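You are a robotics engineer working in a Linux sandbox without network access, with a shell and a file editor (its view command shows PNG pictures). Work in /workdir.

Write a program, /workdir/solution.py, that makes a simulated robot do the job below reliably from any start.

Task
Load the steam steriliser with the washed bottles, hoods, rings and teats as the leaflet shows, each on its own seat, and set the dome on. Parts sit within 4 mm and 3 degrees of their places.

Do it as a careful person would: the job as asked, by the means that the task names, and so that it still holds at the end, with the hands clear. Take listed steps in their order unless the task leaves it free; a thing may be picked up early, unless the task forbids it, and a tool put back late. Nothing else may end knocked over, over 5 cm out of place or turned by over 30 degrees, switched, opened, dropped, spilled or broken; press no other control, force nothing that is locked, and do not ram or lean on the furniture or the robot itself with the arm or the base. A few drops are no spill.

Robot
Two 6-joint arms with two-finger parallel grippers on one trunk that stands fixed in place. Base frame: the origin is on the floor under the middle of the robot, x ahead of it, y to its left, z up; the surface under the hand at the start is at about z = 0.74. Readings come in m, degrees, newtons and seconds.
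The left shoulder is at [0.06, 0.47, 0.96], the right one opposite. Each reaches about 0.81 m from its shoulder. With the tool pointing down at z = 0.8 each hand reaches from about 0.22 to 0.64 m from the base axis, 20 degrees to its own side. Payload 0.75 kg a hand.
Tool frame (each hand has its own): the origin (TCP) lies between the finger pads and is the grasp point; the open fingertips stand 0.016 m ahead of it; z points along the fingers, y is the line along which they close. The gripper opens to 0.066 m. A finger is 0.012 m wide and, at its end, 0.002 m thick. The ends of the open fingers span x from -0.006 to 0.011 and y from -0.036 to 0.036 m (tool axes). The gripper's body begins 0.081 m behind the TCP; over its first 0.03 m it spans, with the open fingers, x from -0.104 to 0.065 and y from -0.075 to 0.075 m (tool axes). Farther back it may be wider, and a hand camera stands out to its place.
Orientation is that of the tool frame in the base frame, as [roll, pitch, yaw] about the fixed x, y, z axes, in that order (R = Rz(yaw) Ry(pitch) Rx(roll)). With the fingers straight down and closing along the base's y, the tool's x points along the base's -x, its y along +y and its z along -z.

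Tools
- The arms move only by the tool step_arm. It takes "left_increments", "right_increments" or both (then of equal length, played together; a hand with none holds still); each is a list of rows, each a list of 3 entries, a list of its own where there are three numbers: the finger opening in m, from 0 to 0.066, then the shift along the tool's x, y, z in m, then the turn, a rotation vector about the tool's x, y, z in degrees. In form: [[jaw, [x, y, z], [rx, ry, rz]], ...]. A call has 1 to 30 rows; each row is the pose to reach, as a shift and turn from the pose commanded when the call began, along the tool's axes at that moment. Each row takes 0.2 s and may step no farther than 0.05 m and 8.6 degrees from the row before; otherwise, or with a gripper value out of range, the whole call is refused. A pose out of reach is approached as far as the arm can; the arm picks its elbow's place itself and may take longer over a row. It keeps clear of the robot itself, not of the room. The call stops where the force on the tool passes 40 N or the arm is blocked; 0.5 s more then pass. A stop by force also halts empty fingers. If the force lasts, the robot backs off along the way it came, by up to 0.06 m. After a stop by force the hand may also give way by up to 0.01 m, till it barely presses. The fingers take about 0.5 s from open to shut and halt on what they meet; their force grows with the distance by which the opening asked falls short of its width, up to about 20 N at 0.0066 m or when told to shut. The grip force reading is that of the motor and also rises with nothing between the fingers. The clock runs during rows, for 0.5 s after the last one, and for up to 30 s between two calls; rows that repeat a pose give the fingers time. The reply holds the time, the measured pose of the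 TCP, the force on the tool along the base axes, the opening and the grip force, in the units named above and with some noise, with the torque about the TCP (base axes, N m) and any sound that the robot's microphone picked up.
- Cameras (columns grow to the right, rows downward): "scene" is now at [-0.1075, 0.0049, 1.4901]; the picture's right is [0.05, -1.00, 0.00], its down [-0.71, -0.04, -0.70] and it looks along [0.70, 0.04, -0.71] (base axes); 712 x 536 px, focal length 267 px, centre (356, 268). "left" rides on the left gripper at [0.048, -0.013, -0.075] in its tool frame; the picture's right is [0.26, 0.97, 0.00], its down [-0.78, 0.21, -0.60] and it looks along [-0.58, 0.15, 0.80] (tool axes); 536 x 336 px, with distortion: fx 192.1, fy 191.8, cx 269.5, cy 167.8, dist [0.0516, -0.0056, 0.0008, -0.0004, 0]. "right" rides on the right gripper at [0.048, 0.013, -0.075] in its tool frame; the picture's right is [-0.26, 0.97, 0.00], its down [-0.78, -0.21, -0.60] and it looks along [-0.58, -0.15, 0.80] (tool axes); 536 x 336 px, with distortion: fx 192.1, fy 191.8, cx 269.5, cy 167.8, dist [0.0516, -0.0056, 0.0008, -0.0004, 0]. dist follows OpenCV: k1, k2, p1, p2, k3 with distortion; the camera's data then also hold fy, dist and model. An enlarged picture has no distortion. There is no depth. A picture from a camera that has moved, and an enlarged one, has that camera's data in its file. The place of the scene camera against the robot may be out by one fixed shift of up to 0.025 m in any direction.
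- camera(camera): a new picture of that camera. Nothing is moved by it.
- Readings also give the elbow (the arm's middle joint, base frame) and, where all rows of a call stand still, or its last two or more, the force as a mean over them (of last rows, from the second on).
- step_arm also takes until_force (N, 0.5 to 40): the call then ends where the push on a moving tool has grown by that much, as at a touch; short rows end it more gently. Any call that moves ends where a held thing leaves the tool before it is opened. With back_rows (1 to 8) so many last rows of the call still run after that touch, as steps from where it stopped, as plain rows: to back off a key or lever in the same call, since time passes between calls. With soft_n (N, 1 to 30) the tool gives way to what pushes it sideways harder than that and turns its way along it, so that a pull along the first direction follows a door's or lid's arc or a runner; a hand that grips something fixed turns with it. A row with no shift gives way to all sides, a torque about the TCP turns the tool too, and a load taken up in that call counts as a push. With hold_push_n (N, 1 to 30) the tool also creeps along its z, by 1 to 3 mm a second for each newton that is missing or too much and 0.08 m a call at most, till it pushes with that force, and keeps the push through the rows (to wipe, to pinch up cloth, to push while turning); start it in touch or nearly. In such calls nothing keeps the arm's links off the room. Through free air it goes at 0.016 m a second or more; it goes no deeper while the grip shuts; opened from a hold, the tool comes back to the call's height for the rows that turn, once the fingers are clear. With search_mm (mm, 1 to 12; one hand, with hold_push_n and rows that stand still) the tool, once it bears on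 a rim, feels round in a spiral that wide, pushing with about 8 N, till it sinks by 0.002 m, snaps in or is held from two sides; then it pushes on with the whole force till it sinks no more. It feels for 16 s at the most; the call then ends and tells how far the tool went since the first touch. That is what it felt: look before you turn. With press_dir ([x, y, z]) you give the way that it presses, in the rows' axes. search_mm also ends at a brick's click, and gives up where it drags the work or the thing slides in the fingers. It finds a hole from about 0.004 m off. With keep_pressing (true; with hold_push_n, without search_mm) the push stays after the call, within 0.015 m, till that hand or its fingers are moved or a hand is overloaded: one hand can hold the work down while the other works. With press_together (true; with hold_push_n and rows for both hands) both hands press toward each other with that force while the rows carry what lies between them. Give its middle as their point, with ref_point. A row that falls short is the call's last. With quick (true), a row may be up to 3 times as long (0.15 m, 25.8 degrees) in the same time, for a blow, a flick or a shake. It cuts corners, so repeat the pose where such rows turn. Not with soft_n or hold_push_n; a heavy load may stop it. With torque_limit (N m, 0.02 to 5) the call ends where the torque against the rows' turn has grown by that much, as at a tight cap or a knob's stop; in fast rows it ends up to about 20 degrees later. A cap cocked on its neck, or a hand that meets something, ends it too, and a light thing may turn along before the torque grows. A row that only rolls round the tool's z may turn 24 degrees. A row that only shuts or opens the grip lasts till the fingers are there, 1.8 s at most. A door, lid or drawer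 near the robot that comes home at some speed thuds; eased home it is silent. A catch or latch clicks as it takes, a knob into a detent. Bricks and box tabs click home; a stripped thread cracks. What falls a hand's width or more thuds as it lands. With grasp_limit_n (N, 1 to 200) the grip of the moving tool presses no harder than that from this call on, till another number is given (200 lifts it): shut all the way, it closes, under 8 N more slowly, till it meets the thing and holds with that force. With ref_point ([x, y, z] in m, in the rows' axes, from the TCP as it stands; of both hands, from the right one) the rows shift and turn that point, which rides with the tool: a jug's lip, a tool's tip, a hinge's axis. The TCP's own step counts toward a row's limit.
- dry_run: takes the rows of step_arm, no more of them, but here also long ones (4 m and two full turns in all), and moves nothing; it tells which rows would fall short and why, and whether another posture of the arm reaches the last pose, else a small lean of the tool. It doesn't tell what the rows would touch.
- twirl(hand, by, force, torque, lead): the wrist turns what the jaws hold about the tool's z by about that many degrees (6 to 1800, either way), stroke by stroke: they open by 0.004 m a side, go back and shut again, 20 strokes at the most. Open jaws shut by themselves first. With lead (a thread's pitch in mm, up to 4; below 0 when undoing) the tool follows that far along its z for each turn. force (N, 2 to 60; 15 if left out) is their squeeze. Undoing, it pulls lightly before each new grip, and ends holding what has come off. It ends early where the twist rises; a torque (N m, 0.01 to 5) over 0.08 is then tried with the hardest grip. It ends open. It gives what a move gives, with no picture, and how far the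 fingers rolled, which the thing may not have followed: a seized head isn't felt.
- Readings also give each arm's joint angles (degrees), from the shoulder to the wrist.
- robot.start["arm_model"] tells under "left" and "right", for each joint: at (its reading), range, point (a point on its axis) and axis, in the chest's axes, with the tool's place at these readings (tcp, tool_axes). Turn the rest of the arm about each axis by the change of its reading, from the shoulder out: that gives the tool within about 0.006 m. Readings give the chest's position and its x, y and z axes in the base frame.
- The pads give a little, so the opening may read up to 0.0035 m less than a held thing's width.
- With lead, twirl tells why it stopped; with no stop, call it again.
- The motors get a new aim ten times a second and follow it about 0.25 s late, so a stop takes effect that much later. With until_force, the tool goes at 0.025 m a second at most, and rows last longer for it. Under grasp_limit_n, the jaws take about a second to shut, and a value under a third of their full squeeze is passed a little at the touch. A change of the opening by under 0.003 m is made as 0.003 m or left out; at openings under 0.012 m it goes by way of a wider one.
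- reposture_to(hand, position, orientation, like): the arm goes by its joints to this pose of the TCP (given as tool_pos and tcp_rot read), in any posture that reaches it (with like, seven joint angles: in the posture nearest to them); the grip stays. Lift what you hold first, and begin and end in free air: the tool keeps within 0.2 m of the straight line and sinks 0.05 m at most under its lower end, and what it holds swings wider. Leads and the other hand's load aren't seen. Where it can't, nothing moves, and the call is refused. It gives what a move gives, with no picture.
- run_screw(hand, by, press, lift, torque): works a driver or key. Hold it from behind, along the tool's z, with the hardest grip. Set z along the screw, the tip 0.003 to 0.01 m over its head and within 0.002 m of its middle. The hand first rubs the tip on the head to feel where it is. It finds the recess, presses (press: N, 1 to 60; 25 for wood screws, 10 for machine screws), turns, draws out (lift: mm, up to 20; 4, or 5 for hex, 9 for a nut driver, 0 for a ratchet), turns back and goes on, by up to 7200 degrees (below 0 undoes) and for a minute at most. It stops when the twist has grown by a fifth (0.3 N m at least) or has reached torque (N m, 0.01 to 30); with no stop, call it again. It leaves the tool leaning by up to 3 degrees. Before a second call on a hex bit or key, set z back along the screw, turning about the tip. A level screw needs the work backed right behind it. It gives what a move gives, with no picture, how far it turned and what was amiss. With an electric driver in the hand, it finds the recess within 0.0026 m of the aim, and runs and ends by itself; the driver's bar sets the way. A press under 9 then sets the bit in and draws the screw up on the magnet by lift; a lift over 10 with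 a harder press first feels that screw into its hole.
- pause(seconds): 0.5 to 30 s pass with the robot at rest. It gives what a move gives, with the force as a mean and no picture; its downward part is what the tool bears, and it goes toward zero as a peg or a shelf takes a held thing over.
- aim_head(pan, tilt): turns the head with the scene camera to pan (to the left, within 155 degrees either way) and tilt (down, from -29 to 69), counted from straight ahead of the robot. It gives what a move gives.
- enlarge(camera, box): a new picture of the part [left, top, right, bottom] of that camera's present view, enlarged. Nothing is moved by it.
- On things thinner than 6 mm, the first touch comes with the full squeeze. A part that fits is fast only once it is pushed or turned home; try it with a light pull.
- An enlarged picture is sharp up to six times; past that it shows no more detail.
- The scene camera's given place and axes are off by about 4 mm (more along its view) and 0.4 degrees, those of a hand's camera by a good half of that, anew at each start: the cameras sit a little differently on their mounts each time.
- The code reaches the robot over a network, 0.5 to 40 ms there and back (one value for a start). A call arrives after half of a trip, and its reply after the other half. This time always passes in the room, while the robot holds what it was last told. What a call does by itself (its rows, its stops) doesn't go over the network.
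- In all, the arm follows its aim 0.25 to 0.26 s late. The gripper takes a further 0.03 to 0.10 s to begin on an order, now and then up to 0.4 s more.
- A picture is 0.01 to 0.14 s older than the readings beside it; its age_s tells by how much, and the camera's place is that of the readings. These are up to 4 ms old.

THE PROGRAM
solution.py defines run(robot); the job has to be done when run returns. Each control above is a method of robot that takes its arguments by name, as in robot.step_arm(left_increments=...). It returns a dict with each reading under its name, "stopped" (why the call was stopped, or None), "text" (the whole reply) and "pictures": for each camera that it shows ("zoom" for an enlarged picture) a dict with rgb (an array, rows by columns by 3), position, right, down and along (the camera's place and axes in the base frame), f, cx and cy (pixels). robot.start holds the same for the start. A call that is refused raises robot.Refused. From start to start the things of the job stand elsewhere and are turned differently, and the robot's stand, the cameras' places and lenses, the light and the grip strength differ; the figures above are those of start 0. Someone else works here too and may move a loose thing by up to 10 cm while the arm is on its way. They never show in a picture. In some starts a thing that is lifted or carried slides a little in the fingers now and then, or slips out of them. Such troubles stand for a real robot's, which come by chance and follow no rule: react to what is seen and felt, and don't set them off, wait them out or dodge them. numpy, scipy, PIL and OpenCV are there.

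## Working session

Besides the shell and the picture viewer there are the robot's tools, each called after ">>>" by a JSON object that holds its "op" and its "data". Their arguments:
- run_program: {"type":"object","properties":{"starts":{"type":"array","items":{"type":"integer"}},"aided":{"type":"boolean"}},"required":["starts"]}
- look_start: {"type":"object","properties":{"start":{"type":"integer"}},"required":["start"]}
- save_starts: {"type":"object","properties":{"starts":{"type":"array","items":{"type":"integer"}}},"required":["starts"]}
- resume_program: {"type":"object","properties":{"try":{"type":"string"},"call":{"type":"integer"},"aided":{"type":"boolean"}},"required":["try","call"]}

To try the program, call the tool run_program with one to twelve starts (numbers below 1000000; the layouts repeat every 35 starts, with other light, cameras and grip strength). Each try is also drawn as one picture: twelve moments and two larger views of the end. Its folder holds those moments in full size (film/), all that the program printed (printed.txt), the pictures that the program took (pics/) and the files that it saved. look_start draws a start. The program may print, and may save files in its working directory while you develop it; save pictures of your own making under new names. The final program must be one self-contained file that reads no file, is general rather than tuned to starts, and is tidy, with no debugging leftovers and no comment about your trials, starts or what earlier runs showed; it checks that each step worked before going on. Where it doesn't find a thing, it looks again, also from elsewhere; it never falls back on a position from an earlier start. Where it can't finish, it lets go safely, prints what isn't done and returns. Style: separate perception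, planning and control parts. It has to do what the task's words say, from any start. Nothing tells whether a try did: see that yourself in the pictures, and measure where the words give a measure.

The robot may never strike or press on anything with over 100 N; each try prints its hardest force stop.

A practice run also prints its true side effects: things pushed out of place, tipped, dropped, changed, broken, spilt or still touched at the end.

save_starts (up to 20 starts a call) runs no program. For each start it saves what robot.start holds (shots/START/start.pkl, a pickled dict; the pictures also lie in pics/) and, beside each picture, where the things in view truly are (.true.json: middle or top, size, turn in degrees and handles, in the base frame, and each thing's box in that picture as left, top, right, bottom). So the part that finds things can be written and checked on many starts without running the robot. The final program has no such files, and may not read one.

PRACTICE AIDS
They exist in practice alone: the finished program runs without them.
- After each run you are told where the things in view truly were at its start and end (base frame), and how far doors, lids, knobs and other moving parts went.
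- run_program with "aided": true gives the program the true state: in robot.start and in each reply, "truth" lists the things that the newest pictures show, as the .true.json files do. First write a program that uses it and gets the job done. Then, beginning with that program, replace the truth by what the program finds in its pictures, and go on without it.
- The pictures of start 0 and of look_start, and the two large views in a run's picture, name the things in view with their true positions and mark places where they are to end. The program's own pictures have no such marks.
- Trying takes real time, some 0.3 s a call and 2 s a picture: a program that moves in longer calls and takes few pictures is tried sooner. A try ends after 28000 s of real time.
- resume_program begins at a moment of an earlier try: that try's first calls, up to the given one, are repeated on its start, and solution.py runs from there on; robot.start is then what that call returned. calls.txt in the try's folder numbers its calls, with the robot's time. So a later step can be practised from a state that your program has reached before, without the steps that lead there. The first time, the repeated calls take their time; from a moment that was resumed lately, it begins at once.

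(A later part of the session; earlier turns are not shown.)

>>> {"op": "run_program", "data": {"starts": [10,11,12,13,14,15,16,17]}}

```text
start 10: the program ran to its end; ended at 762 s after 637 calls; force stops 0; side effects: none; picture: runs/020_start10/film.png
truly, at the start (base frame, m): steam steriliser middle [0.376, 0.05, 0.832], turned -90.0 degrees; purple washed hood middle [0.405, 0.481, 0.767], turned 161.0 degrees; purple washed ring middle [0.337, 0.466, 0.754], turned -90.0 degrees; purple washed bottle middle [0.493, 0.392, 0.79], turned 90.0 degrees; amber teat middle [0.269, 0.466, 0.765], turned -90.0 degrees; purple washed hood middle [0.411, 0.392, 0.767], turned -90.0 degrees; purple washed ring middle [0.337, 0.392, 0.754], turned -90.0 degrees; amber teat middle [0.269, 0.392, 0.765], turned -90.0 degrees; purple washed bottle middle [0.493, 0.466, 0.79], turned 90.0 degrees; purple washed bottle middle [0.493, 0.318, 0.79], turned 90.0 degrees; purple washed hood middle [0.411, 0.318, 0.767], turned -90.0 degrees; purple washed ring middle [0.337, 0.318, 0.754], turned -90.0 degrees; upper rack middle [0.296, -0.185, 0.762], turned -90.0 degrees; amber teat middle [0.269, 0.318, 0.765], turned -90.0 degrees; purple washed bottle middle [0.493, 0.244, 0.79], turned 90.0 degrees; purple washed hood middle [0.411, 0.244, 0.767], turned -90.0 degrees
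truly, at the end (base frame, m): steam steriliser middle [0.376, 0.05, 0.832], turned -90.0 degrees; purple washed hood middle [0.376, -0.022, 0.823], turned -108.0 degrees; purple washed ring middle [0.313, 0.05, 0.912], turned -170.0 degrees; purple washed bottle middle [0.325, -0.001, 0.846], turned 129.0 degrees; amber teat middle [0.329, 0.094, 0.925], turned -59.0 degrees; purple washed ring middle [0.378, -0.013, 0.912], turned -170.0 degrees; amber teat middle [0.421, 0.097, 0.925], turned -119.0 degrees; purple washed bottle middle [0.426, -0.001, 0.846], turned 109.0 degrees; purple washed hood middle [0.305, 0.05, 0.823], turned -40.0 degrees; purple washed ring middle [0.438, 0.052, 0.912], turned -90.0 degrees; upper rack middle [0.376, 0.05, 0.921], turned -89.0 degrees; amber teat middle [0.33, 0.004, 0.925], turned -160.0 degrees; purple washed bottle middle [0.324, 0.101, 0.846], turned 90.0 degrees; steriliser dome middle [0.374, 0.05, 0.893], turned -80.0 degrees; purple washed ring middle [0.376, 0.112, 0.912], turned -30.0 degrees; amber teat middle [0.422, 0.005, 0.925], turned -110.0 degrees
The steriliser is loaded and its dome is on.
END [637 762s] real 947

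start 11: the program ran to its end; ended at 777 s after 615 calls; force stops 0; side effects: none; picture: runs/020_start11/film.png
truly, at the start (base frame, m): steam steriliser middle [0.476, 0.05, 0.832], turned -90.0 degrees; purple washed hood middle [0.511, 0.466, 0.767], turned -90.0 degrees; purple washed ring middle [0.437, 0.466, 0.754], turned -90.0 degrees; purple washed bottle middle [0.593, 0.392, 0.79], turned 90.0 degrees; amber teat middle [0.369, 0.466, 0.765], turned -90.0 degrees; purple washed hood middle [0.511, 0.392, 0.767], turned -90.0 degrees; purple washed ring middle [0.437, 0.392, 0.754], turned -90.0 degrees; amber teat middle [0.369, 0.392, 0.765], turned -90.0 degrees; purple washed bottle middle [0.593, 0.466, 0.79], turned 90.0 degrees; purple washed bottle middle [0.593, 0.318, 0.79], turned 90.0 degrees; purple washed hood middle [0.511, 0.318, 0.767], turned -90.0 degrees; purple washed ring middle [0.437, 0.318, 0.754], turned -90.0 degrees; upper rack middle [0.389, -0.183, 0.762], turned -91.0 degrees; amber teat middle [0.369, 0.318, 0.765], turned -90.0 degrees; purple washed bottle middle [0.593, 0.244, 0.79], turned 90.0 degrees; purple washed hood middle [0.511, 0.244, 0.767], turned -90.0 degrees
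truly, at the end (base frame, m): steam steriliser middle [0.476, 0.05, 0.832], turned -90.0 degrees; purple washed ring middle [0.477, 0.114, 0.912], turned -171.0 degrees; purple washed bottle middle [0.425, 0.0, 0.846], turned 120.0 degrees; amber teat middle [0.43, 0.004, 0.925], turned -91.0 degrees; purple washed hood middle [0.477, -0.022, 0.823], turned -47.0 degrees; purple washed ring middle [0.414, 0.051, 0.912], turned -100.0 degrees; amber teat middle [0.522, 0.096, 0.925], turned -171.0 degrees; purple washed hood middle [0.476, 0.121, 0.823], turned -131.0 degrees; purple washed ring middle [0.539, 0.049, 0.912], turned -74.0 degrees; upper rack middle [0.476, 0.05, 0.921], turned -90.0 degrees; amber teat middle [0.522, 0.004, 0.925], turned -120.0 degrees; purple washed bottle middle [0.426, 0.101, 0.846], turned 90.0 degrees; purple washed hood middle [0.405, 0.051, 0.823], turned -30.0 degrees; steriliser dome middle [0.476, 0.051, 0.893], turned -59.0 degrees; purple washed ring middle [0.476, -0.013, 0.912], turned 14.0 degrees; amber teat middle [0.43, 0.097, 0.925], turned 169.0 degrees
Setback: the right arm was stopped: stopped in row 8 (right hand): the held thing left the tool; the commanded pose is now the measured one.
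The steriliser is loaded and its dome is on.
NOTE 543 stopped in row 8 (right hand): the held thing left the tool; the commanded pose is now the measured one []
END [615 777s] real 934

start 12: the program ran to its end; ended at 909 s after 721 calls; force stops 0; side effects: none; picture: runs/020_start12/film.png
truly, at the start (base frame, m): steam steriliser middle [0.376, 0.05, 0.832], turned -90.0 degrees; purple washed hood middle [0.42, 0.461, 0.767], turned -89.0 degrees; purple washed ring middle [0.346, 0.461, 0.754], turned -89.0 degrees; purple washed bottle middle [0.502, 0.388, 0.79], turned 91.0 degrees; amber teat middle [0.278, 0.46, 0.765], turned -89.0 degrees; purple washed hood middle [0.42, 0.387, 0.767], turned -89.0 degrees; purple washed ring middle [0.346, 0.387, 0.754], turned -89.0 degrees; amber teat middle [0.278, 0.386, 0.765], turned -89.0 degrees; purple washed bottle middle [0.502, 0.462, 0.79], turned 91.0 degrees; purple washed bottle middle [0.503, 0.314, 0.79], turned 91.0 degrees; purple washed hood middle [0.421, 0.313, 0.767], turned -89.0 degrees; purple washed ring middle [0.347, 0.313, 0.754], turned -89.0 degrees; upper rack middle [0.296, -0.185, 0.762], turned -90.0 degrees; amber teat middle [0.279, 0.312, 0.765], turned -89.0 degrees; purple washed bottle middle [0.504, 0.24, 0.79], turned 91.0 degrees; purple washed hood middle [0.422, 0.239, 0.767], turned -89.0 degrees
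truly, at the end (base frame, m): steam steriliser middle [0.376, 0.05, 0.832], turned -90.0 degrees; purple washed hood middle [0.375, -0.022, 0.823], turned -10.0 degrees; purple washed ring middle [0.313, 0.051, 0.912], turned -169.0 degrees; purple washed bottle middle [0.326, -0.001, 0.846], turned 130.0 degrees; amber teat middle [0.329, 0.096, 0.925], turned 154.0 degrees; purple washed ring middle [0.375, -0.013, 0.912], turned -170.0 degrees; amber teat middle [0.421, 0.098, 0.925], turned -109.0 degrees; purple washed hood middle [0.305, 0.051, 0.823], turned -31.0 degrees; purple washed ring middle [0.438, 0.051, 0.912], turned -89.0 degrees; upper rack middle [0.375, 0.051, 0.921], turned -89.0 degrees; amber teat middle [0.33, 0.004, 0.925], turned -91.0 degrees; purple washed bottle middle [0.324, 0.1, 0.846], turned 91.0 degrees; purple washed hood middle [0.376, 0.12, 0.823], turned -122.0 degrees; steriliser dome middle [0.375, 0.051, 0.893], turned -64.0 degrees; purple washed ring middle [0.375, 0.113, 0.912], turned -29.0 degrees; amber teat middle [0.422, 0.005, 0.925], turned -95.0 degrees
Setback: the left hand could not get its bearings.
Setback: the right arm was stopped: stopped in row 8 (right hand): the held thing left the tool; the commanded pose is now the measured one.
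Setback: the dome has met something on its way down.
Setback: the dome has met something on its way down.
The steriliser is loaded and its dome is on.
NOTE 543 stopped in row 8 (right hand): the held thing left the tool; the commanded pose is now the measured one []
END [721 909s] real 1165

start 13: the program ran to its end; ended at 846 s after 677 calls; force stops 0; side effects: none; picture: runs/020_start13/film.png
truly, at the start (base frame, m): steam steriliser middle [0.476, 0.1, 0.832], turned -90.0 degrees; purple washed hood middle [0.511, 0.516, 0.767], turned -90.0 degrees; purple washed ring middle [0.437, 0.516, 0.754], turned -90.0 degrees; purple washed bottle middle [0.593, 0.442, 0.79], turned 90.0 degrees; amber teat middle [0.369, 0.516, 0.765], turned -90.0 degrees; purple washed hood middle [0.511, 0.442, 0.767], turned -90.0 degrees; purple washed ring middle [0.437, 0.442, 0.754], turned -90.0 degrees; amber teat middle [0.369, 0.442, 0.765], turned -90.0 degrees; purple washed bottle middle [0.593, 0.516, 0.79], turned 90.0 degrees; purple washed bottle middle [0.593, 0.368, 0.79], turned 90.0 degrees; purple washed hood middle [0.511, 0.368, 0.767], turned -90.0 degrees; purple washed ring middle [0.437, 0.368, 0.754], turned -90.0 degrees; upper rack middle [0.396, -0.135, 0.762], turned -90.0 degrees; amber teat middle [0.369, 0.368, 0.765], turned -90.0 degrees; purple washed bottle middle [0.593, 0.294, 0.79], turned 90.0 degrees; purple washed hood middle [0.511, 0.294, 0.767], turned -90.0 degrees
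truly, at the end (base frame, m): steam steriliser middle [0.476, 0.1, 0.832], turned -90.0 degrees; purple washed ring middle [0.413, 0.1, 0.912], turned -170.0 degrees; amber teat middle [0.429, 0.055, 0.925], turned -120.0 degrees; purple washed hood middle [0.477, 0.029, 0.823], turned -47.0 degrees; purple washed ring middle [0.476, 0.163, 0.912], turned -90.0 degrees; amber teat middle [0.521, 0.146, 0.925], turned -100.0 degrees; purple washed bottle middle [0.425, 0.049, 0.846], turned 126.0 degrees; purple washed ring middle [0.474, 0.038, 0.912], turned 29.0 degrees; upper rack middle [0.475, 0.1, 0.921], turned -90.0 degrees; amber teat middle [0.521, 0.054, 0.925], turned -90.0 degrees; purple washed bottle middle [0.425, 0.15, 0.846], turned 90.0 degrees; purple washed hood middle [0.405, 0.1, 0.823], turned -41.0 degrees; steriliser dome middle [0.476, 0.099, 0.893], turned -90.0 degrees; purple washed ring middle [0.539, 0.1, 0.912], turned -81.0 degrees; amber teat middle [0.43, 0.147, 0.925], turned -20.0 degrees; drying tray middle [0.481, 0.405, 0.757], turned -90.0 degrees
Setback: the dome is not where it was.
Setback: the left arm was stopped: stopped in row 7 (left hand): the held thing left the tool; the commanded pose is now the measured one.
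The steriliser is loaded and its dome is on.
NOTE 599 stopped in row 7 (left hand): the held thing left the tool; the commanded pose is now the measured one []
END [677 845s] real 1041

start 14: the program ran to its end; ended at 755 s after 608 calls; force stops 0; side effects: none; picture: runs/020_start14/film.png
truly, at the start (base frame, m): steam steriliser middle [0.476, 0.1, 0.832], turned -90.0 degrees; purple washed hood middle [0.511, 0.516, 0.767], turned -90.0 degrees; purple washed ring middle [0.437, 0.516, 0.754], turned -90.0 degrees; purple washed bottle middle [0.593, 0.442, 0.79], turned 90.0 degrees; amber teat middle [0.369, 0.516, 0.765], turned -90.0 degrees; purple washed hood middle [0.511, 0.442, 0.767], turned -90.0 degrees; purple washed ring middle [0.437, 0.442, 0.754], turned -90.0 degrees; amber teat middle [0.369, 0.442, 0.765], turned -90.0 degrees; purple washed bottle middle [0.593, 0.516, 0.79], turned 90.0 degrees; purple washed bottle middle [0.593, 0.368, 0.79], turned 90.0 degrees; purple washed hood middle [0.511, 0.368, 0.767], turned -90.0 degrees; purple washed ring middle [0.437, 0.368, 0.754], turned -90.0 degrees; upper rack middle [0.393, -0.124, 0.762], turned -89.0 degrees; amber teat middle [0.369, 0.368, 0.765], turned -90.0 degrees; purple washed bottle middle [0.593, 0.294, 0.79], turned 90.0 degrees; purple washed hood middle [0.511, 0.294, 0.767], turned -90.0 degrees
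truly, at the end (base frame, m): steam steriliser middle [0.476, 0.1, 0.832], turned -90.0 degrees; purple washed ring middle [0.413, 0.101, 0.912], turned 179.0 degrees; amber teat middle [0.431, 0.146, 0.925], turned -67.0 degrees; purple washed hood middle [0.476, 0.028, 0.823], turned -51.0 degrees; purple washed ring middle [0.477, 0.162, 0.912], turned -91.0 degrees; amber teat middle [0.521, 0.145, 0.925], turned -91.0 degrees; purple washed bottle middle [0.425, 0.049, 0.846], turned 140.0 degrees; purple washed ring middle [0.539, 0.098, 0.912], turned -86.0 degrees; upper rack middle [0.476, 0.1, 0.921], turned -91.0 degrees; amber teat middle [0.52, 0.053, 0.925], turned -132.0 degrees; purple washed bottle middle [0.425, 0.152, 0.846], turned 90.0 degrees; purple washed hood middle [0.405, 0.099, 0.823], turned -39.0 degrees; steriliser dome middle [0.475, 0.1, 0.893], turned -66.0 degrees; purple washed ring middle [0.475, 0.037, 0.912], turned 39.0 degrees; amber teat middle [0.428, 0.056, 0.925], turned -92.0 degrees; drying tray middle [0.481, 0.405, 0.757], turned -90.0 degrees
The steriliser is loaded and its dome is on.
END [608 754s] real 963

start 15: the program ran to its end; ended at 707 s after 589 calls; force stops 0; side effects: none; picture: runs/020_start15/film.png
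truly, at the start (base frame, m): steam steriliser middle [0.426, 0.1, 0.832], turned -90.0 degrees; purple washed hood middle [0.461, 0.516, 0.767], turned -90.0 degrees; purple washed ring middle [0.387, 0.516, 0.754], turned -90.0 degrees; purple washed bottle middle [0.543, 0.442, 0.79], turned 90.0 degrees; amber teat middle [0.319, 0.516, 0.765], turned -90.0 degrees; purple washed hood middle [0.461, 0.442, 0.767], turned -90.0 degrees; purple washed ring middle [0.387, 0.442, 0.754], turned -90.0 degrees; amber teat middle [0.319, 0.442, 0.765], turned -90.0 degrees; purple washed bottle middle [0.543, 0.516, 0.79], turned 90.0 degrees; purple washed bottle middle [0.543, 0.368, 0.79], turned 90.0 degrees; purple washed hood middle [0.461, 0.368, 0.767], turned -90.0 degrees; purple washed ring middle [0.387, 0.368, 0.754], turned -90.0 degrees; upper rack middle [0.342, -0.143, 0.762], turned -91.0 degrees; amber teat middle [0.319, 0.368, 0.765], turned -90.0 degrees; purple washed bottle middle [0.543, 0.294, 0.79], turned 90.0 degrees; purple washed hood middle [0.461, 0.294, 0.767], turned -90.0 degrees
truly, at the end (base frame, m): steam steriliser middle [0.426, 0.1, 0.832], turned -90.0 degrees; purple washed hood middle [0.427, 0.029, 0.823], turned -10.0 degrees; purple washed ring middle [0.425, 0.162, 0.912], turned -110.0 degrees; purple washed bottle middle [0.375, 0.05, 0.846], turned 130.0 degrees; amber teat middle [0.379, 0.144, 0.925], turned -79.0 degrees; purple washed ring middle [0.363, 0.099, 0.912], turned -99.0 degrees; amber teat middle [0.472, 0.146, 0.925], turned -120.0 degrees; purple washed hood middle [0.355, 0.101, 0.823], turned -49.0 degrees; purple washed ring middle [0.427, 0.037, 0.912], turned -89.0 degrees; upper rack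 middle [0.426, 0.1, 0.921], turned -90.0 degrees; amber teat middle [0.38, 0.054, 0.925], turned -99.0 degrees; purple washed bottle middle [0.375, 0.152, 0.846], turned 80.0 degrees; steriliser dome middle [0.427, 0.1, 0.893], turned -70.0 degrees; purple washed ring middle [0.489, 0.1, 0.912], turned -90.0 degrees; amber teat middle [0.472, 0.054, 0.925], turned -119.0 degrees; drying tray middle [0.431, 0.405, 0.757], turned -90.0 degrees
The steriliser is loaded and its dome is on.
END [589 707s] real 852

start 16: the program ran to its end; ended at 735 s after 586 calls; force stops 0; side effects: none; picture: runs/020_start16/film.png
truly, at the start (base frame, m): steam steriliser middle [0.426, 0.05, 0.832], turned -90.0 degrees; purple washed hood middle [0.461, 0.466, 0.767], turned -90.0 degrees; purple washed ring middle [0.393, 0.488, 0.754], turned 8.0 degrees; purple washed bottle middle [0.543, 0.392, 0.79], turned 90.0 degrees; amber teat middle [0.319, 0.466, 0.765], turned -90.0 degrees; purple washed hood middle [0.461, 0.392, 0.767], turned -90.0 degrees; purple washed ring middle [0.387, 0.392, 0.754], turned -90.0 degrees; amber teat middle [0.319, 0.392, 0.765], turned -90.0 degrees; purple washed bottle middle [0.543, 0.466, 0.79], turned 90.0 degrees; purple washed bottle middle [0.543, 0.318, 0.79], turned 90.0 degrees; purple washed hood middle [0.461, 0.318, 0.767], turned -90.0 degrees; purple washed ring middle [0.387, 0.318, 0.754], turned -90.0 degrees; upper rack middle [0.342, -0.196, 0.762], turned -88.0 degrees; amber teat middle [0.319, 0.318, 0.765], turned -90.0 degrees; purple washed bottle middle [0.543, 0.244, 0.79], turned 90.0 degrees; purple washed hood middle [0.461, 0.244, 0.767], turned -90.0 degrees
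truly, at the end (base frame, m): steam steriliser middle [0.426, 0.05, 0.832], turned -90.0 degrees; purple washed hood middle [0.427, -0.02, 0.823], turned -41.0 degrees; purple washed ring middle [0.428, 0.114, 0.912], turned -122.0 degrees; purple washed bottle middle [0.375, -0.001, 0.846], turned 130.0 degrees; amber teat middle [0.38, 0.096, 0.925], turned -61.0 degrees; purple washed ring middle [0.365, 0.051, 0.912], turned 158.0 degrees; amber teat middle [0.472, 0.096, 0.925], turned -120.0 degrees; purple washed hood middle [0.353, 0.051, 0.823], turned -42.0 degrees; purple washed ring middle [0.425, -0.013, 0.912], turned 29.0 degrees; upper rack middle [0.427, 0.05, 0.921], turned -91.0 degrees; amber teat middle [0.379, 0.005, 0.925], turned -171.0 degrees; purple washed bottle middle [0.375, 0.101, 0.846], turned 91.0 degrees; steriliser dome middle [0.425, 0.05, 0.893], turned -67.0 degrees; purple washed ring middle [0.488, 0.049, 0.912], turned -92.0 degrees; amber teat middle [0.472, 0.005, 0.925], turned -91.0 degrees; drying tray middle [0.431, 0.355, 0.757], turned -90.0 degrees
The steriliser is loaded and its dome is on.
END [586 735s] real 896

start 17: the program ran to its end; ended at 725 s after 577 calls; force stops 0; side effects: none; picture: runs/020_start17/film.png
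truly, at the start (base frame, m): steam steriliser middle [0.376, 0.05, 0.832], turned -90.0 degrees; purple washed hood middle [0.417, 0.468, 0.767], turned -87.0 degrees; purple washed ring middle [0.343, 0.463, 0.754], turned -87.0 degrees; purple washed bottle middle [0.503, 0.398, 0.79], turned 93.0 degrees; amber teat middle [0.275, 0.46, 0.765], turned -87.0 degrees; purple washed hood middle [0.421, 0.394, 0.767], turned -87.0 degrees; purple washed ring middle [0.347, 0.39, 0.754], turned -87.0 degrees; amber teat middle [0.279, 0.386, 0.765], turned -87.0 degrees; purple washed bottle middle [0.498, 0.472, 0.79], turned 93.0 degrees; purple washed bottle middle [0.507, 0.324, 0.79], turned 93.0 degrees; purple washed hood middle [0.425, 0.32, 0.767], turned -87.0 degrees; purple washed ring middle [0.351, 0.316, 0.754], turned -87.0 degrees; upper rack middle [0.296, -0.185, 0.762], turned -90.0 degrees; amber teat middle [0.283, 0.312, 0.765], turned -87.0 degrees; purple washed bottle middle [0.511, 0.251, 0.79], turned 93.0 degrees; purple washed hood middle [0.429, 0.246, 0.767], turned -87.0 degrees
truly, at the end (base frame, m): steam steriliser middle [0.376, 0.05, 0.832], turned -90.0 degrees; purple washed hood middle [0.377, -0.022, 0.823], turned -7.0 degrees; purple washed ring middle [0.375, 0.113, 0.912], turned -106.0 degrees; purple washed bottle middle [0.324, -0.001, 0.846], turned 125.0 degrees; amber teat middle [0.331, 0.097, 0.925], turned -57.0 degrees; purple washed ring middle [0.313, 0.05, 0.912], turned -177.0 degrees; amber teat middle [0.422, 0.097, 0.925], turned -117.0 degrees; purple washed hood middle [0.304, 0.049, 0.823], turned -37.0 degrees; purple washed ring middle [0.375, -0.013, 0.912], turned 42.0 degrees; upper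 rack middle [0.376, 0.05, 0.921], turned -91.0 degrees; amber teat middle [0.328, 0.005, 0.925], turned -97.0 degrees; purple washed bottle middle [0.326, 0.102, 0.846], turned 93.0 degrees; steriliser dome middle [0.376, 0.05, 0.893], turned -80.0 degrees; purple washed ring middle [0.439, 0.049, 0.912], turned -97.0 degrees; amber teat middle [0.422, 0.004, 0.925], turned -127.0 degrees; drying tray middle [0.393, 0.355, 0.757], turned -87.0 degrees
The steriliser is loaded and its dome is on.
END [577 725s] real 854
```

```bash
cd /workdir && for s in 11 12 13; do echo == $s; grep -n -B9 -A7 "SETBACK.*left the tool" runs/020_start$s/trace.txt | cut -c1-250; done
```

```text
== 11
556-[536 695s]   orient r True sup 0.90 n 223 chi 1.2 (1.2 0.4 -0.6 -0.0 0.2 0.1) sd (0.4 0.3 0.3 0.1 0.1 0.1)
557-[536 695s]   refit dome   True sup 0.93 n 198 chi 0.3 (-0.2 -0.1 0.2 0.0 0.0 0.0) sd (0.4 0.3 0.4)
558-[537 698s]   travel r True sigma 2.2 left (-0.3 -5.7 -38.7 -0.8 -0.2 -0.6)
559-[538 698s]   orient r True sup 0.87 n 152 chi 0.4 (-0.0 -0.3 0.2 0.1 0.0 -0.1) sd (0.7 1.7 0.8 0.1 0.2 0.1)
560-[539 699s]   bring 1 calls, z 221.7 left (-0.2 -0.9 0.3 -0.2 -0.1 -0.5) F [4.7, 0.2, -2.1] jaw 44.2
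561-[540 701s]   bring 1 calls, z 182.8 left (-0.6 1.3 0.4 -0.1 -0.1 0.2) F [0.9, -0.7, 1.6] jaw 44.2
562-[541 701s]   orient r False sup 0.32 n 56 chi 0.3 (-0.1 -0.0 -0.2 -0.0 0.0 -0.1) sd (0.8 1.8 0.8 0.1 0.2 0.1)
563-[541 701s]   refit dome   True sup 0.99 n 68 chi 0.2 (-0.1 -0.2 -0.1 0.0 0.0 0.0) sd (0.4 0.2 0.1)
564-[542 703s]   jaw 0 {'grasp_limit_n': 200} -> 0.0314 32.9
565:[543 706s] SETBACK the right arm was stopped: stopped in row 8 (right hand): the held thing left the tool; the commanded pose is now the measured one
566-Setback: the right arm was stopped: stopped in row 8 (right hand): the held thing left the tool; the commanded pose is now the measured one.
567-[544 707s]   jaw 0.044 {} -> 0.0437 0.1
568-[545 712s]   travel r True sigma 3.0 left (2.0 1.0 0.8 0.9 0.8 0.1)
569-[551 712s] SURVEY 20 ste 0.82/0.83 0.0|tra 0.82/0.84 0.1|rac* 0.79/0.79 0.1|rin* 0.84/0.83 0.2|rin* 0.87/0.88 0.1|rin* 0.88/0.87 0.1|rin* 0.87/0.88 0.1|tea* 0.77/0.82 0.1|tea* 0.85/0.86 0.1|tea* 0.89/0.89 0.0|tea* 0.82/0.82 0.1
570-[551 712s] PICK dome right tilt 56 yaws 40 70 (0.579 -0.328 0.740) -> (0.482 0.046 0.800)
571-[552 718s]   travel r True sigma 1.4 left (-2.2 5.7 -5.2 0.4 0.4 0.5)
572-[553 718s]   orient r True sup 0.62 n 45 chi 0.3 (-0.1 0.1 0.1 0.0 0.0 0.0) sd (1.1 1.3 1.1 0.2 0.2 0.2)
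== 12
589-[535 704s]   refit dome   True sup 0.94 n 201 chi 1.0 (0.4 0.5 0.8 0.0 0.0 0.0) sd (0.4 0.3 0.4)
590-[536 707s]   travel r True sigma 3.3 left (0.5 -2.4 -36.7 -0.8 0.1 0.1)
591-[537 707s]   orient r True sup 0.79 n 191 chi 1.2 (-1.4 -1.7 -1.5 -0.1 0.2 -0.2) sd (0.7 1.4 0.8 0.1 0.2 0.1)
592-[538 708s]   bring 1 calls, z 220.0 left (1.3 0.7 0.6 -0.0 -0.5 0.1) F [-4.3, -1.4, -1.3] jaw 44.2
593-[539 710s]   bring 1 calls, z 184.9 left (-0.6 -0.0 -0.9 -0.1 -0.1 -0.1) F [1.4, 0.0, 1.9] jaw 44.2
594-[540 710s]   orient r True sup 0.63 n 125 chi 0.6 (0.1 -0.3 0.0 -0.0 -0.0 -0.1) sd (0.7 1.4 0.7 0.1 0.2 0.1)
595-[540 710s]   refit dome   True sup 0.92 n 119 chi 1.1 (-0.6 -0.7 -0.7 0.0 0.0 0.0) sd (0.3 0.2 0.2)
596-[541 711s]   bring 1 calls, z 184.1 left (0.2 -0.1 0.3 0.0 -0.2 0.1) F [0.9, -0.9, 2.6] jaw 44.2
597-[542 712s]   jaw 0 {'grasp_limit_n': 200} -> 0.0318 33.0
598:[543 715s] SETBACK the right arm was stopped: stopped in row 8 (right hand): the held thing left the tool; the commanded pose is now the measured one
599-Setback: the right arm was stopped: stopped in row 8 (right hand): the held thing left the tool; the commanded pose is now the measured one.
600-[544 716s]   jaw 0.044 {} -> 0.0435 0.0
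601-[545 720s]   travel r True sigma 3.4 left (-0.5 2.2 -1.9 0.9 1.0 0.3)
602-[551 720s] SURVEY 20 ste 0.81/0.80 0.0|tra 0.92/0.93 0.0|rac* 0.76/0.75 0.1|rin* 0.88/0.87 0.1|rin* 0.86/0.86 0.0|rin* 0.85/0.84 0.1|rin* 0.85/0.82 0.1|tea* 0.78/0.78 0.1|tea* 0.78/0.79 0.0|tea* 0.78/0.82 0.1|tea* 0.82/0.82 0.1
603-[551 720s] PICK dome right tilt 44 yaws 40 60 (0.527 -0.327 0.740) -> (0.374 0.055 0.800)
604-[552 727s]   travel r True sigma 1.9 left (-1.0 5.2 -4.6 0.5 -0.2 0.9)
605-[553 727s]   orient r True sup 0.72 n 62 chi 0.3 (-0.2 0.0 -0.2 -0.0 0.0 0.1) sd (1.4 1.8 1.4 0.2 0.3 0.2)
== 13
653-[590 758s]   refit dome   True sup 0.78 n 161 chi 0.8 (-1.0 -0.2 0.6 0.0 0.0 0.0) sd (0.4 0.4 0.4)
654-[591 760s]   travel l True sigma 1.2 left (0.8 -0.5 -32.6 0.1 0.1 0.1)
655-[592 760s]   orient l False sup 0.00 n 0 chi 0.0 (0.0 0.0 0.0 0.0 0.0 0.0) sd (1.2 1.1 1.1 0.2 0.2 0.2)
656-[593 761s]   bring 1 calls, z 216.6 left (0.3 -0.9 1.1 -0.1 0.0 -0.1) F [-3.1, 7.6, -0.4] jaw 44.4
657-[595 764s]   bring 2 calls, z 184.0 left (1.4 0.1 0.7 -0.1 -0.2 0.3) F [-0.3, 1.2, 1.7] jaw 44.4
658-[596 764s]   orient l False sup 0.00 n 0 chi 0.0 (0.0 0.0 0.0 0.0 0.0 0.0) sd (1.2 1.2 1.1 0.2 0.2 0.2)
659-[596 764s]   refit dome   True sup 0.92 n 93 chi 0.4 (0.5 -0.1 -0.1 0.0 0.0 0.0) sd (0.3 0.2 0.1)
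660-[597 765s]   bring 1 calls, z 183.9 left (0.8 0.4 0.2 0.0 -0.1 -0.1) F [-1.2, 3.6, 0.6] jaw 44.4
661-[598 766s]   jaw 0 {'grasp_limit_n': 200} -> 0.0319 32.7
662:[599 769s] SETBACK the left arm was stopped: stopped in row 7 (left hand): the held thing left the tool; the commanded pose is now the measured one
663-Setback: the left arm was stopped: stopped in row 7 (left hand): the held thing left the tool; the commanded pose is now the measured one.
664-[600 770s]   jaw 0.044 {} -> 0.0438 0.0
665-[602 779s]   travel l True sigma 1.7 left (-1.2 0.6 7.5 2.4 0.0 0.5)
666-[610 779s] SURVEY 20 ste 0.87/0.85 0.0|tra 0.91/0.91 0.0|rac* 0.76/0.76 0.1|rin* 0.88/0.86 0.0|rin* 0.89/0.89 0.0|rin* 0.84/0.85 0.0|rin* 0.85/0.86 0.0|tea* 0.78/0.79 0.0|tea* 0.80/0.79 0.0|tea* 0.80/0.81 0.0|tea* 0.74/0.75 0.0
667-[610 779s] PICK dome left tilt 50 yaws -50 -60 (0.350 -0.117 0.740) -> (0.466 0.097 0.800)
668-[612 789s]   travel l True sigma 0.7 left (7.2 5.3 -17.6 1.0 0.8 -0.4)
669-[613 789s]   orient l True sup 0.80 n 264 chi 0.6 (-0.1 -0.1 0.0 -0.0 -0.0 -0.0) sd (0.4 0.3 0.3 0.1 0.1 0.1)
```

```bash
cd /workdir && for s in 10 11 12 13 14 15 16 17; do echo == $s; grep -E "SETBACK|ASKEW|SLID|REPLANNED" runs/020_start$s/trace.txt | grep -v SURVEY | cut -c1-200;  grep SURVEY runs/020_start$s/trace.txt | grep -oE "^\[[0-9]+|[a-z]{3}\*? [0-9./]+ [0-9.]+ ASKEW \([^)]*\)(\|GONE)?|[a-z]{3}\*? [0-9./]+ [0-9.]+\|GONE|SURVEY 1[0-9]" | tr '\n' ' '; echo; done
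```

```text
== 10
[10 [129 [255 [310 [424 [555 [637 
== 11
[112 159s]   inhand hood True SLID sup 0.67 chi 1.1 (-0.2 0.5 -0.4 -0.2 0.7 0.1) sup 0.83 chi 0.6 (0.2 0.4 -1.2 0.5 2.4 -0.3) n 42 sq 1.000
[543 706s] SETBACK the right arm was stopped: stopped in row 8 (right hand): the held thing left the tool; the commanded pose is now the measured one
[8 [129 [246 [289 [406 [526 [551 [615 
== 12
[24 45s]   inhand hood True SLID sup 0.59 chi 1.8 (0.8 -0.1 -0.4 -0.3 1.7 0.4) sup 0.82 chi 0.6 (1.5 -0.0 -1.3 -0.5 3.7 0.8) n 44 sq 1.000
[396 521s] SETBACK the left hand could not get its bearings
[543 715s] SETBACK the right arm was stopped: stopped in row 8 (right hand): the held thing left the tool; the commanded pose is now the measured one
[598 770s] SETBACK the dome has met something on its way down
[656 836s] SETBACK the dome has met something on its way down
[8 [110 [223 [272 [372 [410 [529 [551 [610 [669 [721 
== 13
[530 685s] SETBACK the dome is not where it was
[599 769s] SETBACK the left arm was stopped: stopped in row 7 (left hand): the held thing left the tool; the commanded pose is now the measured one
[10 [112 [217 [261 [367 [481 [540 tra 0.82/0.91 1.5 ASKEW (1.5 2.6 0.4 0.0) dom 0.04/0.10 3.1 ASKEW (3.1 1.9 3.5 0.0)|GONE [610 [677 
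== 14
[24 41s]   inhand hood True SLID sup 0.34 chi 0.7 (0.4 -0.2 0.1 -0.1 0.0 0.1) sup 0.84 chi 1.8 (2.1 1.1 -0.3 -2.7 3.8 4.3) n 44 sq 1.000
[26 43s] PUT hood REPLANNED grip error (2.5 1.1 -0.4 -2.9 3.7 4.5)
[10 [116 [230 [275 [385 [496 [608 
== 15
[10 [119 [237 [271 [378 [498 [589 
== 16
[24 42s]   inhand hood True SLID sup 0.52 chi 0.7 (0.2 0.1 0.3 0.1 0.3 -0.1) sup 0.73 chi 0.2 (0.4 -0.2 -0.6 0.2 1.5 -0.2) n 44 sq 1.000
[454 585s]   inhand teat True SLID sup 0.80 chi 1.2 (0.2 0.2 0.5 -0.1 -0.3 -0.0) sup 0.95 chi 0.9 (-1.2 0.7 3.3 0.0 0.7 -0.5) n 64 sq 0.820
[10 [118 [245 [294 [404 [526 [586 
== 17
[10 [121 [253 [302 [410 [519 [577 
```

```bash
cd /workdir && grep -n -B34 -A1 "SETBACK the dome has met" runs/020_start12/trace.txt | cut -c1-210 | sed -n 1,75p
```

```text
618-[564 744s]   travel r True sigma 1.4 left (-2.1 -2.1 -153.3 1.2 0.4 0.3)
619-[565 744s]   orient r True sup 0.61 n 57 chi 0.1 (0.0 0.1 0.2 0.0 -0.0 0.0) sd (1.3 1.4 1.4 0.1 0.2 0.2)
620-[566 744s]   refit dome held scene True sup 0.81 n 186 chi 2.7 (-1.0 -0.0 -0.5 -0.0 0.1 0.0) sd (0.2 0.2 0.2 3.3 0.2 3.4)
621-[566 744s]   inhand dome True  sup 0.84 chi 0.9 (0.8 0.4 -0.5 -0.1 0.1 0.1) sup 0.82 chi 0.2 (0.9 0.5 -0.8 -0.1 0.1 0.1) n 109 sq 1.000
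622-[566 744s] PUT dome  grip error (1.0 0.6 0.9 -0.2 -0.0 -0.2)
623-[568 747s]   bring 2 calls, z 213.0 left (0.6 -0.6 1.6 0.1 -0.2 -0.0) F [-0.5, 0.5, -5.5] jaw 32.0
624-[569 748s]   bring 1 calls, z 220.2 left (0.1 0.2 -0.3 -0.1 -0.1 0.1) F [-5.3, -10.3, -7.9] jaw 32.0
625-[570 748s]   orient r True sup 0.77 n 67 chi 0.3 (-0.1 0.1 0.1 0.0 0.0 0.0) sd (1.3 1.4 1.4 0.1 0.2 0.2)
626-[571 748s]   refit dome held scene True sup 0.85 n 194 chi 1.9 (-0.6 0.3 -0.4 0.0 0.1 -0.0) sd (0.1 0.2 0.2 3.3 0.2 3.4)
627-[571 748s]   inhand dome True  sup 0.88 chi 1.2 (-0.7 -0.9 -0.2 0.1 -0.1 -0.1) sup 0.90 chi 0.4 (-0.7 -0.9 -0.3 0.1 -0.1 -0.1) n 109 sq 1.000
628-[572 751s]   bring 1 calls, z 170.2 left (-1.1 0.3 -0.6 -0.1 0.1 -0.2) F [4.8, 10.1, 1.2] jaw 32.0
629-[573 751s]   orient r True sup 0.68 n 105 chi 0.5 (0.1 -0.2 0.2 0.1 -0.0 -0.1) sd (0.8 0.7 1.1 0.1 0.2 0.2)
630-[574 751s]   refit dome held scene True sup 0.78 n 194 chi 1.6 (-0.2 0.1 -0.3 -0.1 0.0 -0.0) sd (0.2 0.2 0.2 3.3 0.2 3.4)
631-[574 751s]   inhand dome True  sup 0.90 chi 0.7 (-0.5 -0.7 -0.0 0.1 -0.1 -0.1) sup 0.90 chi 0.3 (-0.5 -0.7 -0.0 0.1 -0.1 -0.1) n 109 sq 1.000
632-[578 756s]   bring 4 calls, z 156.2 left (-1.5 -0.2 0.4 -0.1 0.2 0.1) F [-1.4, -3.9, -3.2] jaw 32.0
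633-[579 756s]   orient r True sup 0.69 n 149 chi 0.5 (-0.1 0.1 -0.4 0.0 -0.0 -0.0) sd (0.6 0.5 0.8 0.1 0.1 0.1)
634-[580 756s]   refit dome held scene True sup 0.82 n 195 chi 1.4 (-0.0 -0.2 -0.2 -0.2 -0.0 0.0) sd (0.2 0.2 0.2 3.3 0.2 3.4)
635-[580 756s]   inhand dome True  sup 0.79 chi 0.6 (-0.3 -0.0 -0.0 -0.1 -0.1 0.1) sup 0.80 chi 0.3 (-0.3 0.0 -0.1 -0.1 -0.1 0.1) n 107 sq 1.000
636-[584 760s]   bring 4 calls, z 156.2 left (-0.4 1.8 2.3 0.3 0.0 -0.2) F [5.7, 9.8, 0.8] jaw 32.0
637-[585 760s]   orient r True sup 0.71 n 169 chi 0.3 (0.1 0.1 -0.1 0.0 -0.0 -0.0) sd (0.5 0.4 0.6 0.1 0.1 0.1)
638-[586 760s]   refit dome held scene True sup 0.84 n 197 chi 0.7 (-0.0 -0.4 0.1 -0.2 -0.0 0.0) sd (0.2 0.2 0.2 3.3 0.2 3.4)
639-[586 760s]   inhand dome True  sup 0.79 chi 0.6 (-0.2 -0.0 -0.1 -0.1 -0.1 0.1) sup 0.79 chi 0.3 (-0.2 0.0 -0.1 -0.1 -0.1 0.1) n 98 sq 1.000
640-[588 762s]   bring 2 calls, z 156.2 left (0.2 0.7 0.6 0.1 -0.1 0.3) F [1.1, 1.7, -4.6] jaw 32.0
641-[589 762s]   orient r True sup 0.71 n 161 chi 0.2 (0.0 -0.0 0.0 0.0 -0.0 -0.0) sd (0.5 0.4 0.6 0.1 0.1 0.1)
642-[590 762s]   refit dome held scene True sup 0.84 n 195 chi 0.6 (0.1 -0.3 0.1 -0.2 -0.0 0.0) sd (0.2 0.2 0.2 3.3 0.2 3.4)
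643-[590 762s]   inhand dome True  sup 0.73 chi 0.3 (-0.2 0.2 0.3 -0.1 -0.1 0.1) sup 0.73 chi 0.1 (-0.2 0.2 0.3 -0.1 -0.1 0.1) n 99 sq 1.000
644-[591 765s]   bring 1 calls, z 112.2 left (0.9 -0.2 -1.0 -0.1 -0.2 0.1) F [0.9, 1.3, 0.6] jaw 32.0
645-[592 765s]   orient r True sup 0.62 n 269 chi 0.3 (-0.0 0.0 0.1 -0.0 -0.0 -0.0) sd (0.3 0.3 0.3 0.1 0.1 0.1)
646-[593 765s]   refit dome held scene True sup 0.85 n 137 chi 0.8 (-0.5 -0.7 -0.1 -0.3 0.1 0.1) sd (0.2 0.2 0.3 3.3 0.3 3.4)
647-[593 765s]   inhand dome True  sup 0.92 chi 0.4 (-0.6 0.3 0.8 -0.1 -0.3 0.1) sup 0.92 chi 0.1 (-2.0 0.2 2.3 -0.1 -1.0 0.0) n 51 sq 1.000
648-[596 770s]   bring 3 calls, z 72.2 left (-0.9 -0.2 0.2 0.0 0.3 -0.3) F [4.2, 7.4, -1.8] jaw 30.8
649-[597 770s]   orient r True sup 0.55 n 321 chi 0.6 (0.3 0.0 0.3 0.0 -0.0 0.0) sd (0.2 0.2 0.2 0.1 0.1 0.1)
650-[598 770s]   refit dome held scene True sup 0.60 n 95 chi 0.6 (0.7 -2.5 -0.1 -0.9 -0.3 0.0) sd (0.2 0.2 0.3 3.2 0.3 3.3)
651-[598 770s]   inhand dome True  sup 0.14 chi 0.6 (-0.4 0.6 0.2 -0.1 -0.1 0.1) sup 0.98 chi 0.9 (-4.8 1.4 -2.2 -0.4 -0.6 0.4) n 49 sq 1.000
652:[598 770s] SETBACK the dome has met something on its way down
653-Setback: the dome has met something on its way down.
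--
671-[622 806s]   orient r False sup 0.39 n 29 chi 0.2 (0.1 0.0 0.1 0.0 -0.0 -0.0) sd (0.9 1.7 1.4 0.1 0.2 0.1)
672-[623 806s]   refit dome held scene True sup 0.94 n 251 chi 1.8 (0.7 -0.1 0.4 -0.0 -0.1 0.0) sd (0.1 0.2 0.2 3.3 0.2 3.4)
673-[623 806s]   inhand dome True  sup 0.89 chi 0.5 (-0.5 0.1 0.8 -0.0 -0.2 0.0) sup 0.89 chi 0.1 (-0.5 0.1 0.9 -0.0 -0.2 0.0) n 108 sq 1.000
674-[624 806s]   carrier ste 0.80/0.79 0.0 (-0.0 0.0 0.0 0.0 0.0 -0.0)
675-[625 812s]   travel r True sigma 1.2 left (-0.9 -0.9 -154.2 0.9 -0.2 0.1)
676-[626 812s]   orient r True sup 0.57 n 54 chi 0.2 (-0.0 0.1 0.1 0.0 0.0 0.0) sd (1.2 1.3 1.3 0.1 0.2 0.2)
677-[627 812s]   refit dome held scene True sup 0.82 n 191 chi 2.2 (-0.8 0.0 -0.5 -0.1 0.1 -0.0) sd (0.2 0.2 0.2 3.3 0.2 3.4)
678-[627 812s]   inhand dome True  sup 0.92 chi 0.8 (0.5 0.6 -0.2 -0.0 0.0 0.1) sup 0.93 chi 0.3 (0.6 0.6 -0.3 -0.1 0.0 0.0) n 107 sq 1.000
679-[627 812s] PUT dome  grip error (2.0 1.2 0.9 0.0 0.2 0.3)
680-[628 814s]   bring 1 calls, z 213.7 left (-0.5 1.3 2.3 0.6 -0.2 0.3) F [6.6, 12.7, 3.2] jaw 32.1
681-[629 815s]   bring 1 calls, z 220.2 left (-1.5 1.2 0.3 0.2 0.2 -0.3) F [1.8, 5.6, -3.2] jaw 32.1
682-[630 815s]   orient r True sup 0.59 n 51 chi 0.3 (-0.0 0.0 0.1 0.0 0.0 0.0) sd (1.2 1.3 1.3 0.1 0.2 0.2)
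683-[631 815s]   refit dome held scene True sup 0.85 n 194 chi 1.7 (-0.4 0.2 -0.4 -0.0 0.0 -0.1) sd (0.1 0.2 0.2 3.3 0.2 3.4)
684-[631 815s]   inhand dome True  sup 0.91 chi 1.0 (-0.6 -0.7 -0.2 0.0 -0.1 -0.1) sup 0.91 chi 0.4 (-0.5 -0.7 -0.3 0.0 -0.1 -0.1) n 107 sq 1.000
685-[634 820s]   bring 3 calls, z 170.2 left (-0.4 -0.7 -0.8 -0.2 -0.0 -0.1) F [-5.4, -8.1, -5.5] jaw 32.1
686-[635 820s]   orient r True sup 0.64 n 97 chi 0.7 (0.0 -0.7 -0.3 0.0 0.0 -0.0) sd (0.8 0.7 1.0 0.1 0.2 0.2)
687-[636 820s]   refit dome held scene True sup 0.77 n 193 chi 1.2 (-0.1 0.1 -0.2 -0.1 0.0 -0.0) sd (0.2 0.2 0.2 3.4 0.2 3.4)
688-[636 820s]   inhand dome True  sup 0.88 chi 0.6 (-0.4 -0.5 0.0 0.0 -0.1 -0.0) sup 0.88 chi 0.3 (-0.4 -0.5 0.0 0.0 -0.1 -0.0) n 107 sq 1.000
689-[640 824s]   bring 4 calls, z 156.2 left (-1.5 -0.4 -0.6 -0.1 0.1 0.1) F [5.3, 9.7, -0.4] jaw 32.1
690-[641 824s]   orient r True sup 0.69 n 140 chi 1.0 (0.1 0.2 0.3 0.0 -0.0 -0.0) sd (0.6 0.5 0.8 0.1 0.1 0.1)
691-[642 824s]   refit dome held scene True sup 0.82 n 195 chi 1.1 (-0.2 -0.0 -0.2 -0.1 0.0 0.0) sd (0.2 0.2 0.2 3.4 0.2 3.4)
692-[642 824s]   inhand dome True  sup 0.85 chi 0.4 (-0.1 -0.1 -0.1 -0.0 -0.1 0.0) sup 0.85 chi 0.2 (-0.1 -0.1 -0.1 -0.0 -0.1 0.0) n 105 sq 1.000
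693-[643 826s]   bring 1 calls, z 156.2 left (-0.5 0.0 0.4 0.1 0.1 -0.1) F [5.3, 10.4, 0.5] jaw 32.1
694-[644 826s]   orient r True sup 0.72 n 154 chi 0.8 (-0.1 0.2 -0.0 0.0 0.0 0.0) sd (0.5 0.5 0.7 0.1 0.1 0.1)
695-[645 826s]   refit dome held scene True sup 0.82 n 196 chi 0.9 (-0.4 -0.0 -0.1 -0.1 0.1 0.0) sd (0.2 0.2 0.2 3.4 0.2 3.4)
696-[645 826s]   inhand dome True  sup 0.77 chi 0.4 (-0.2 -0.4 -0.1 0.0 -0.1 -0.0) sup 0.77 chi 0.2 (-0.2 -0.3 -0.1 0.0 -0.1 -0.0) n 102 sq 1.000
697-[649 831s]   bring 4 calls, z 112.2 left (0.4 -1.4 -0.6 -0.2 -0.1 0.1) F [-3.0, -3.2, -2.4] jaw 32.1
698-[650 831s]   orient r True sup 0.59 n 248 chi 0.3 (0.1 0.0 -0.3 -0.0 -0.0 -0.0) sd (0.4 0.3 0.4 0.1 0.1 0.1)
699-[651 831s]   refit dome held scene True sup 0.85 n 138 chi 0.3 (-0.2 -0.5 -0.0 -0.2 0.1 0.0) sd (0.2 0.2 0.2 3.4 0.3 3.4)
700-[651 831s]   inhand dome True  sup 0.96 chi 0.4 (-0.4 -0.2 0.3 -0.0 -0.2 0.0) sup 0.96 chi 0.2 (-1.3 0.1 1.2 -0.1 -0.6 0.1) n 51 sq 1.000
701-[654 836s]   bring 3 calls, z 72.2 left (0.1 0.1 -0.1 0.1 0.1 -0.2) F [-3.9, -6.0, -4.3] jaw 30.8
702-[655 836s]   orient r True sup 0.53 n 313 chi 0.2 (-0.0 0.1 0.0 -0.0 -0.0 0.0) sd (0.2 0.2 0.2 0.1 0.1 0.1)
703-[656 836s]   refit dome held scene True sup 0.65 n 103 chi 0.7 (-0.1 -3.8 -0.1 -1.3 0.0 0.1) sd (0.2 0.2 0.3 3.2 0.3 3.3)
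704-[656 836s]   inhand dome True  sup 0.10 chi 0.6 (-0.3 0.6 0.1 -0.1 -0.1 0.1) sup 0.98 chi 0.9 (-6.4 1.5 -1.2 -0.4 -1.1 0.4) n 48 sq 1.000
705:[656 836s] SETBACK the dome has met something on its way down
706-Setback: the dome has met something on its way down.
```

View /workdir/runs/020_start12/film.png

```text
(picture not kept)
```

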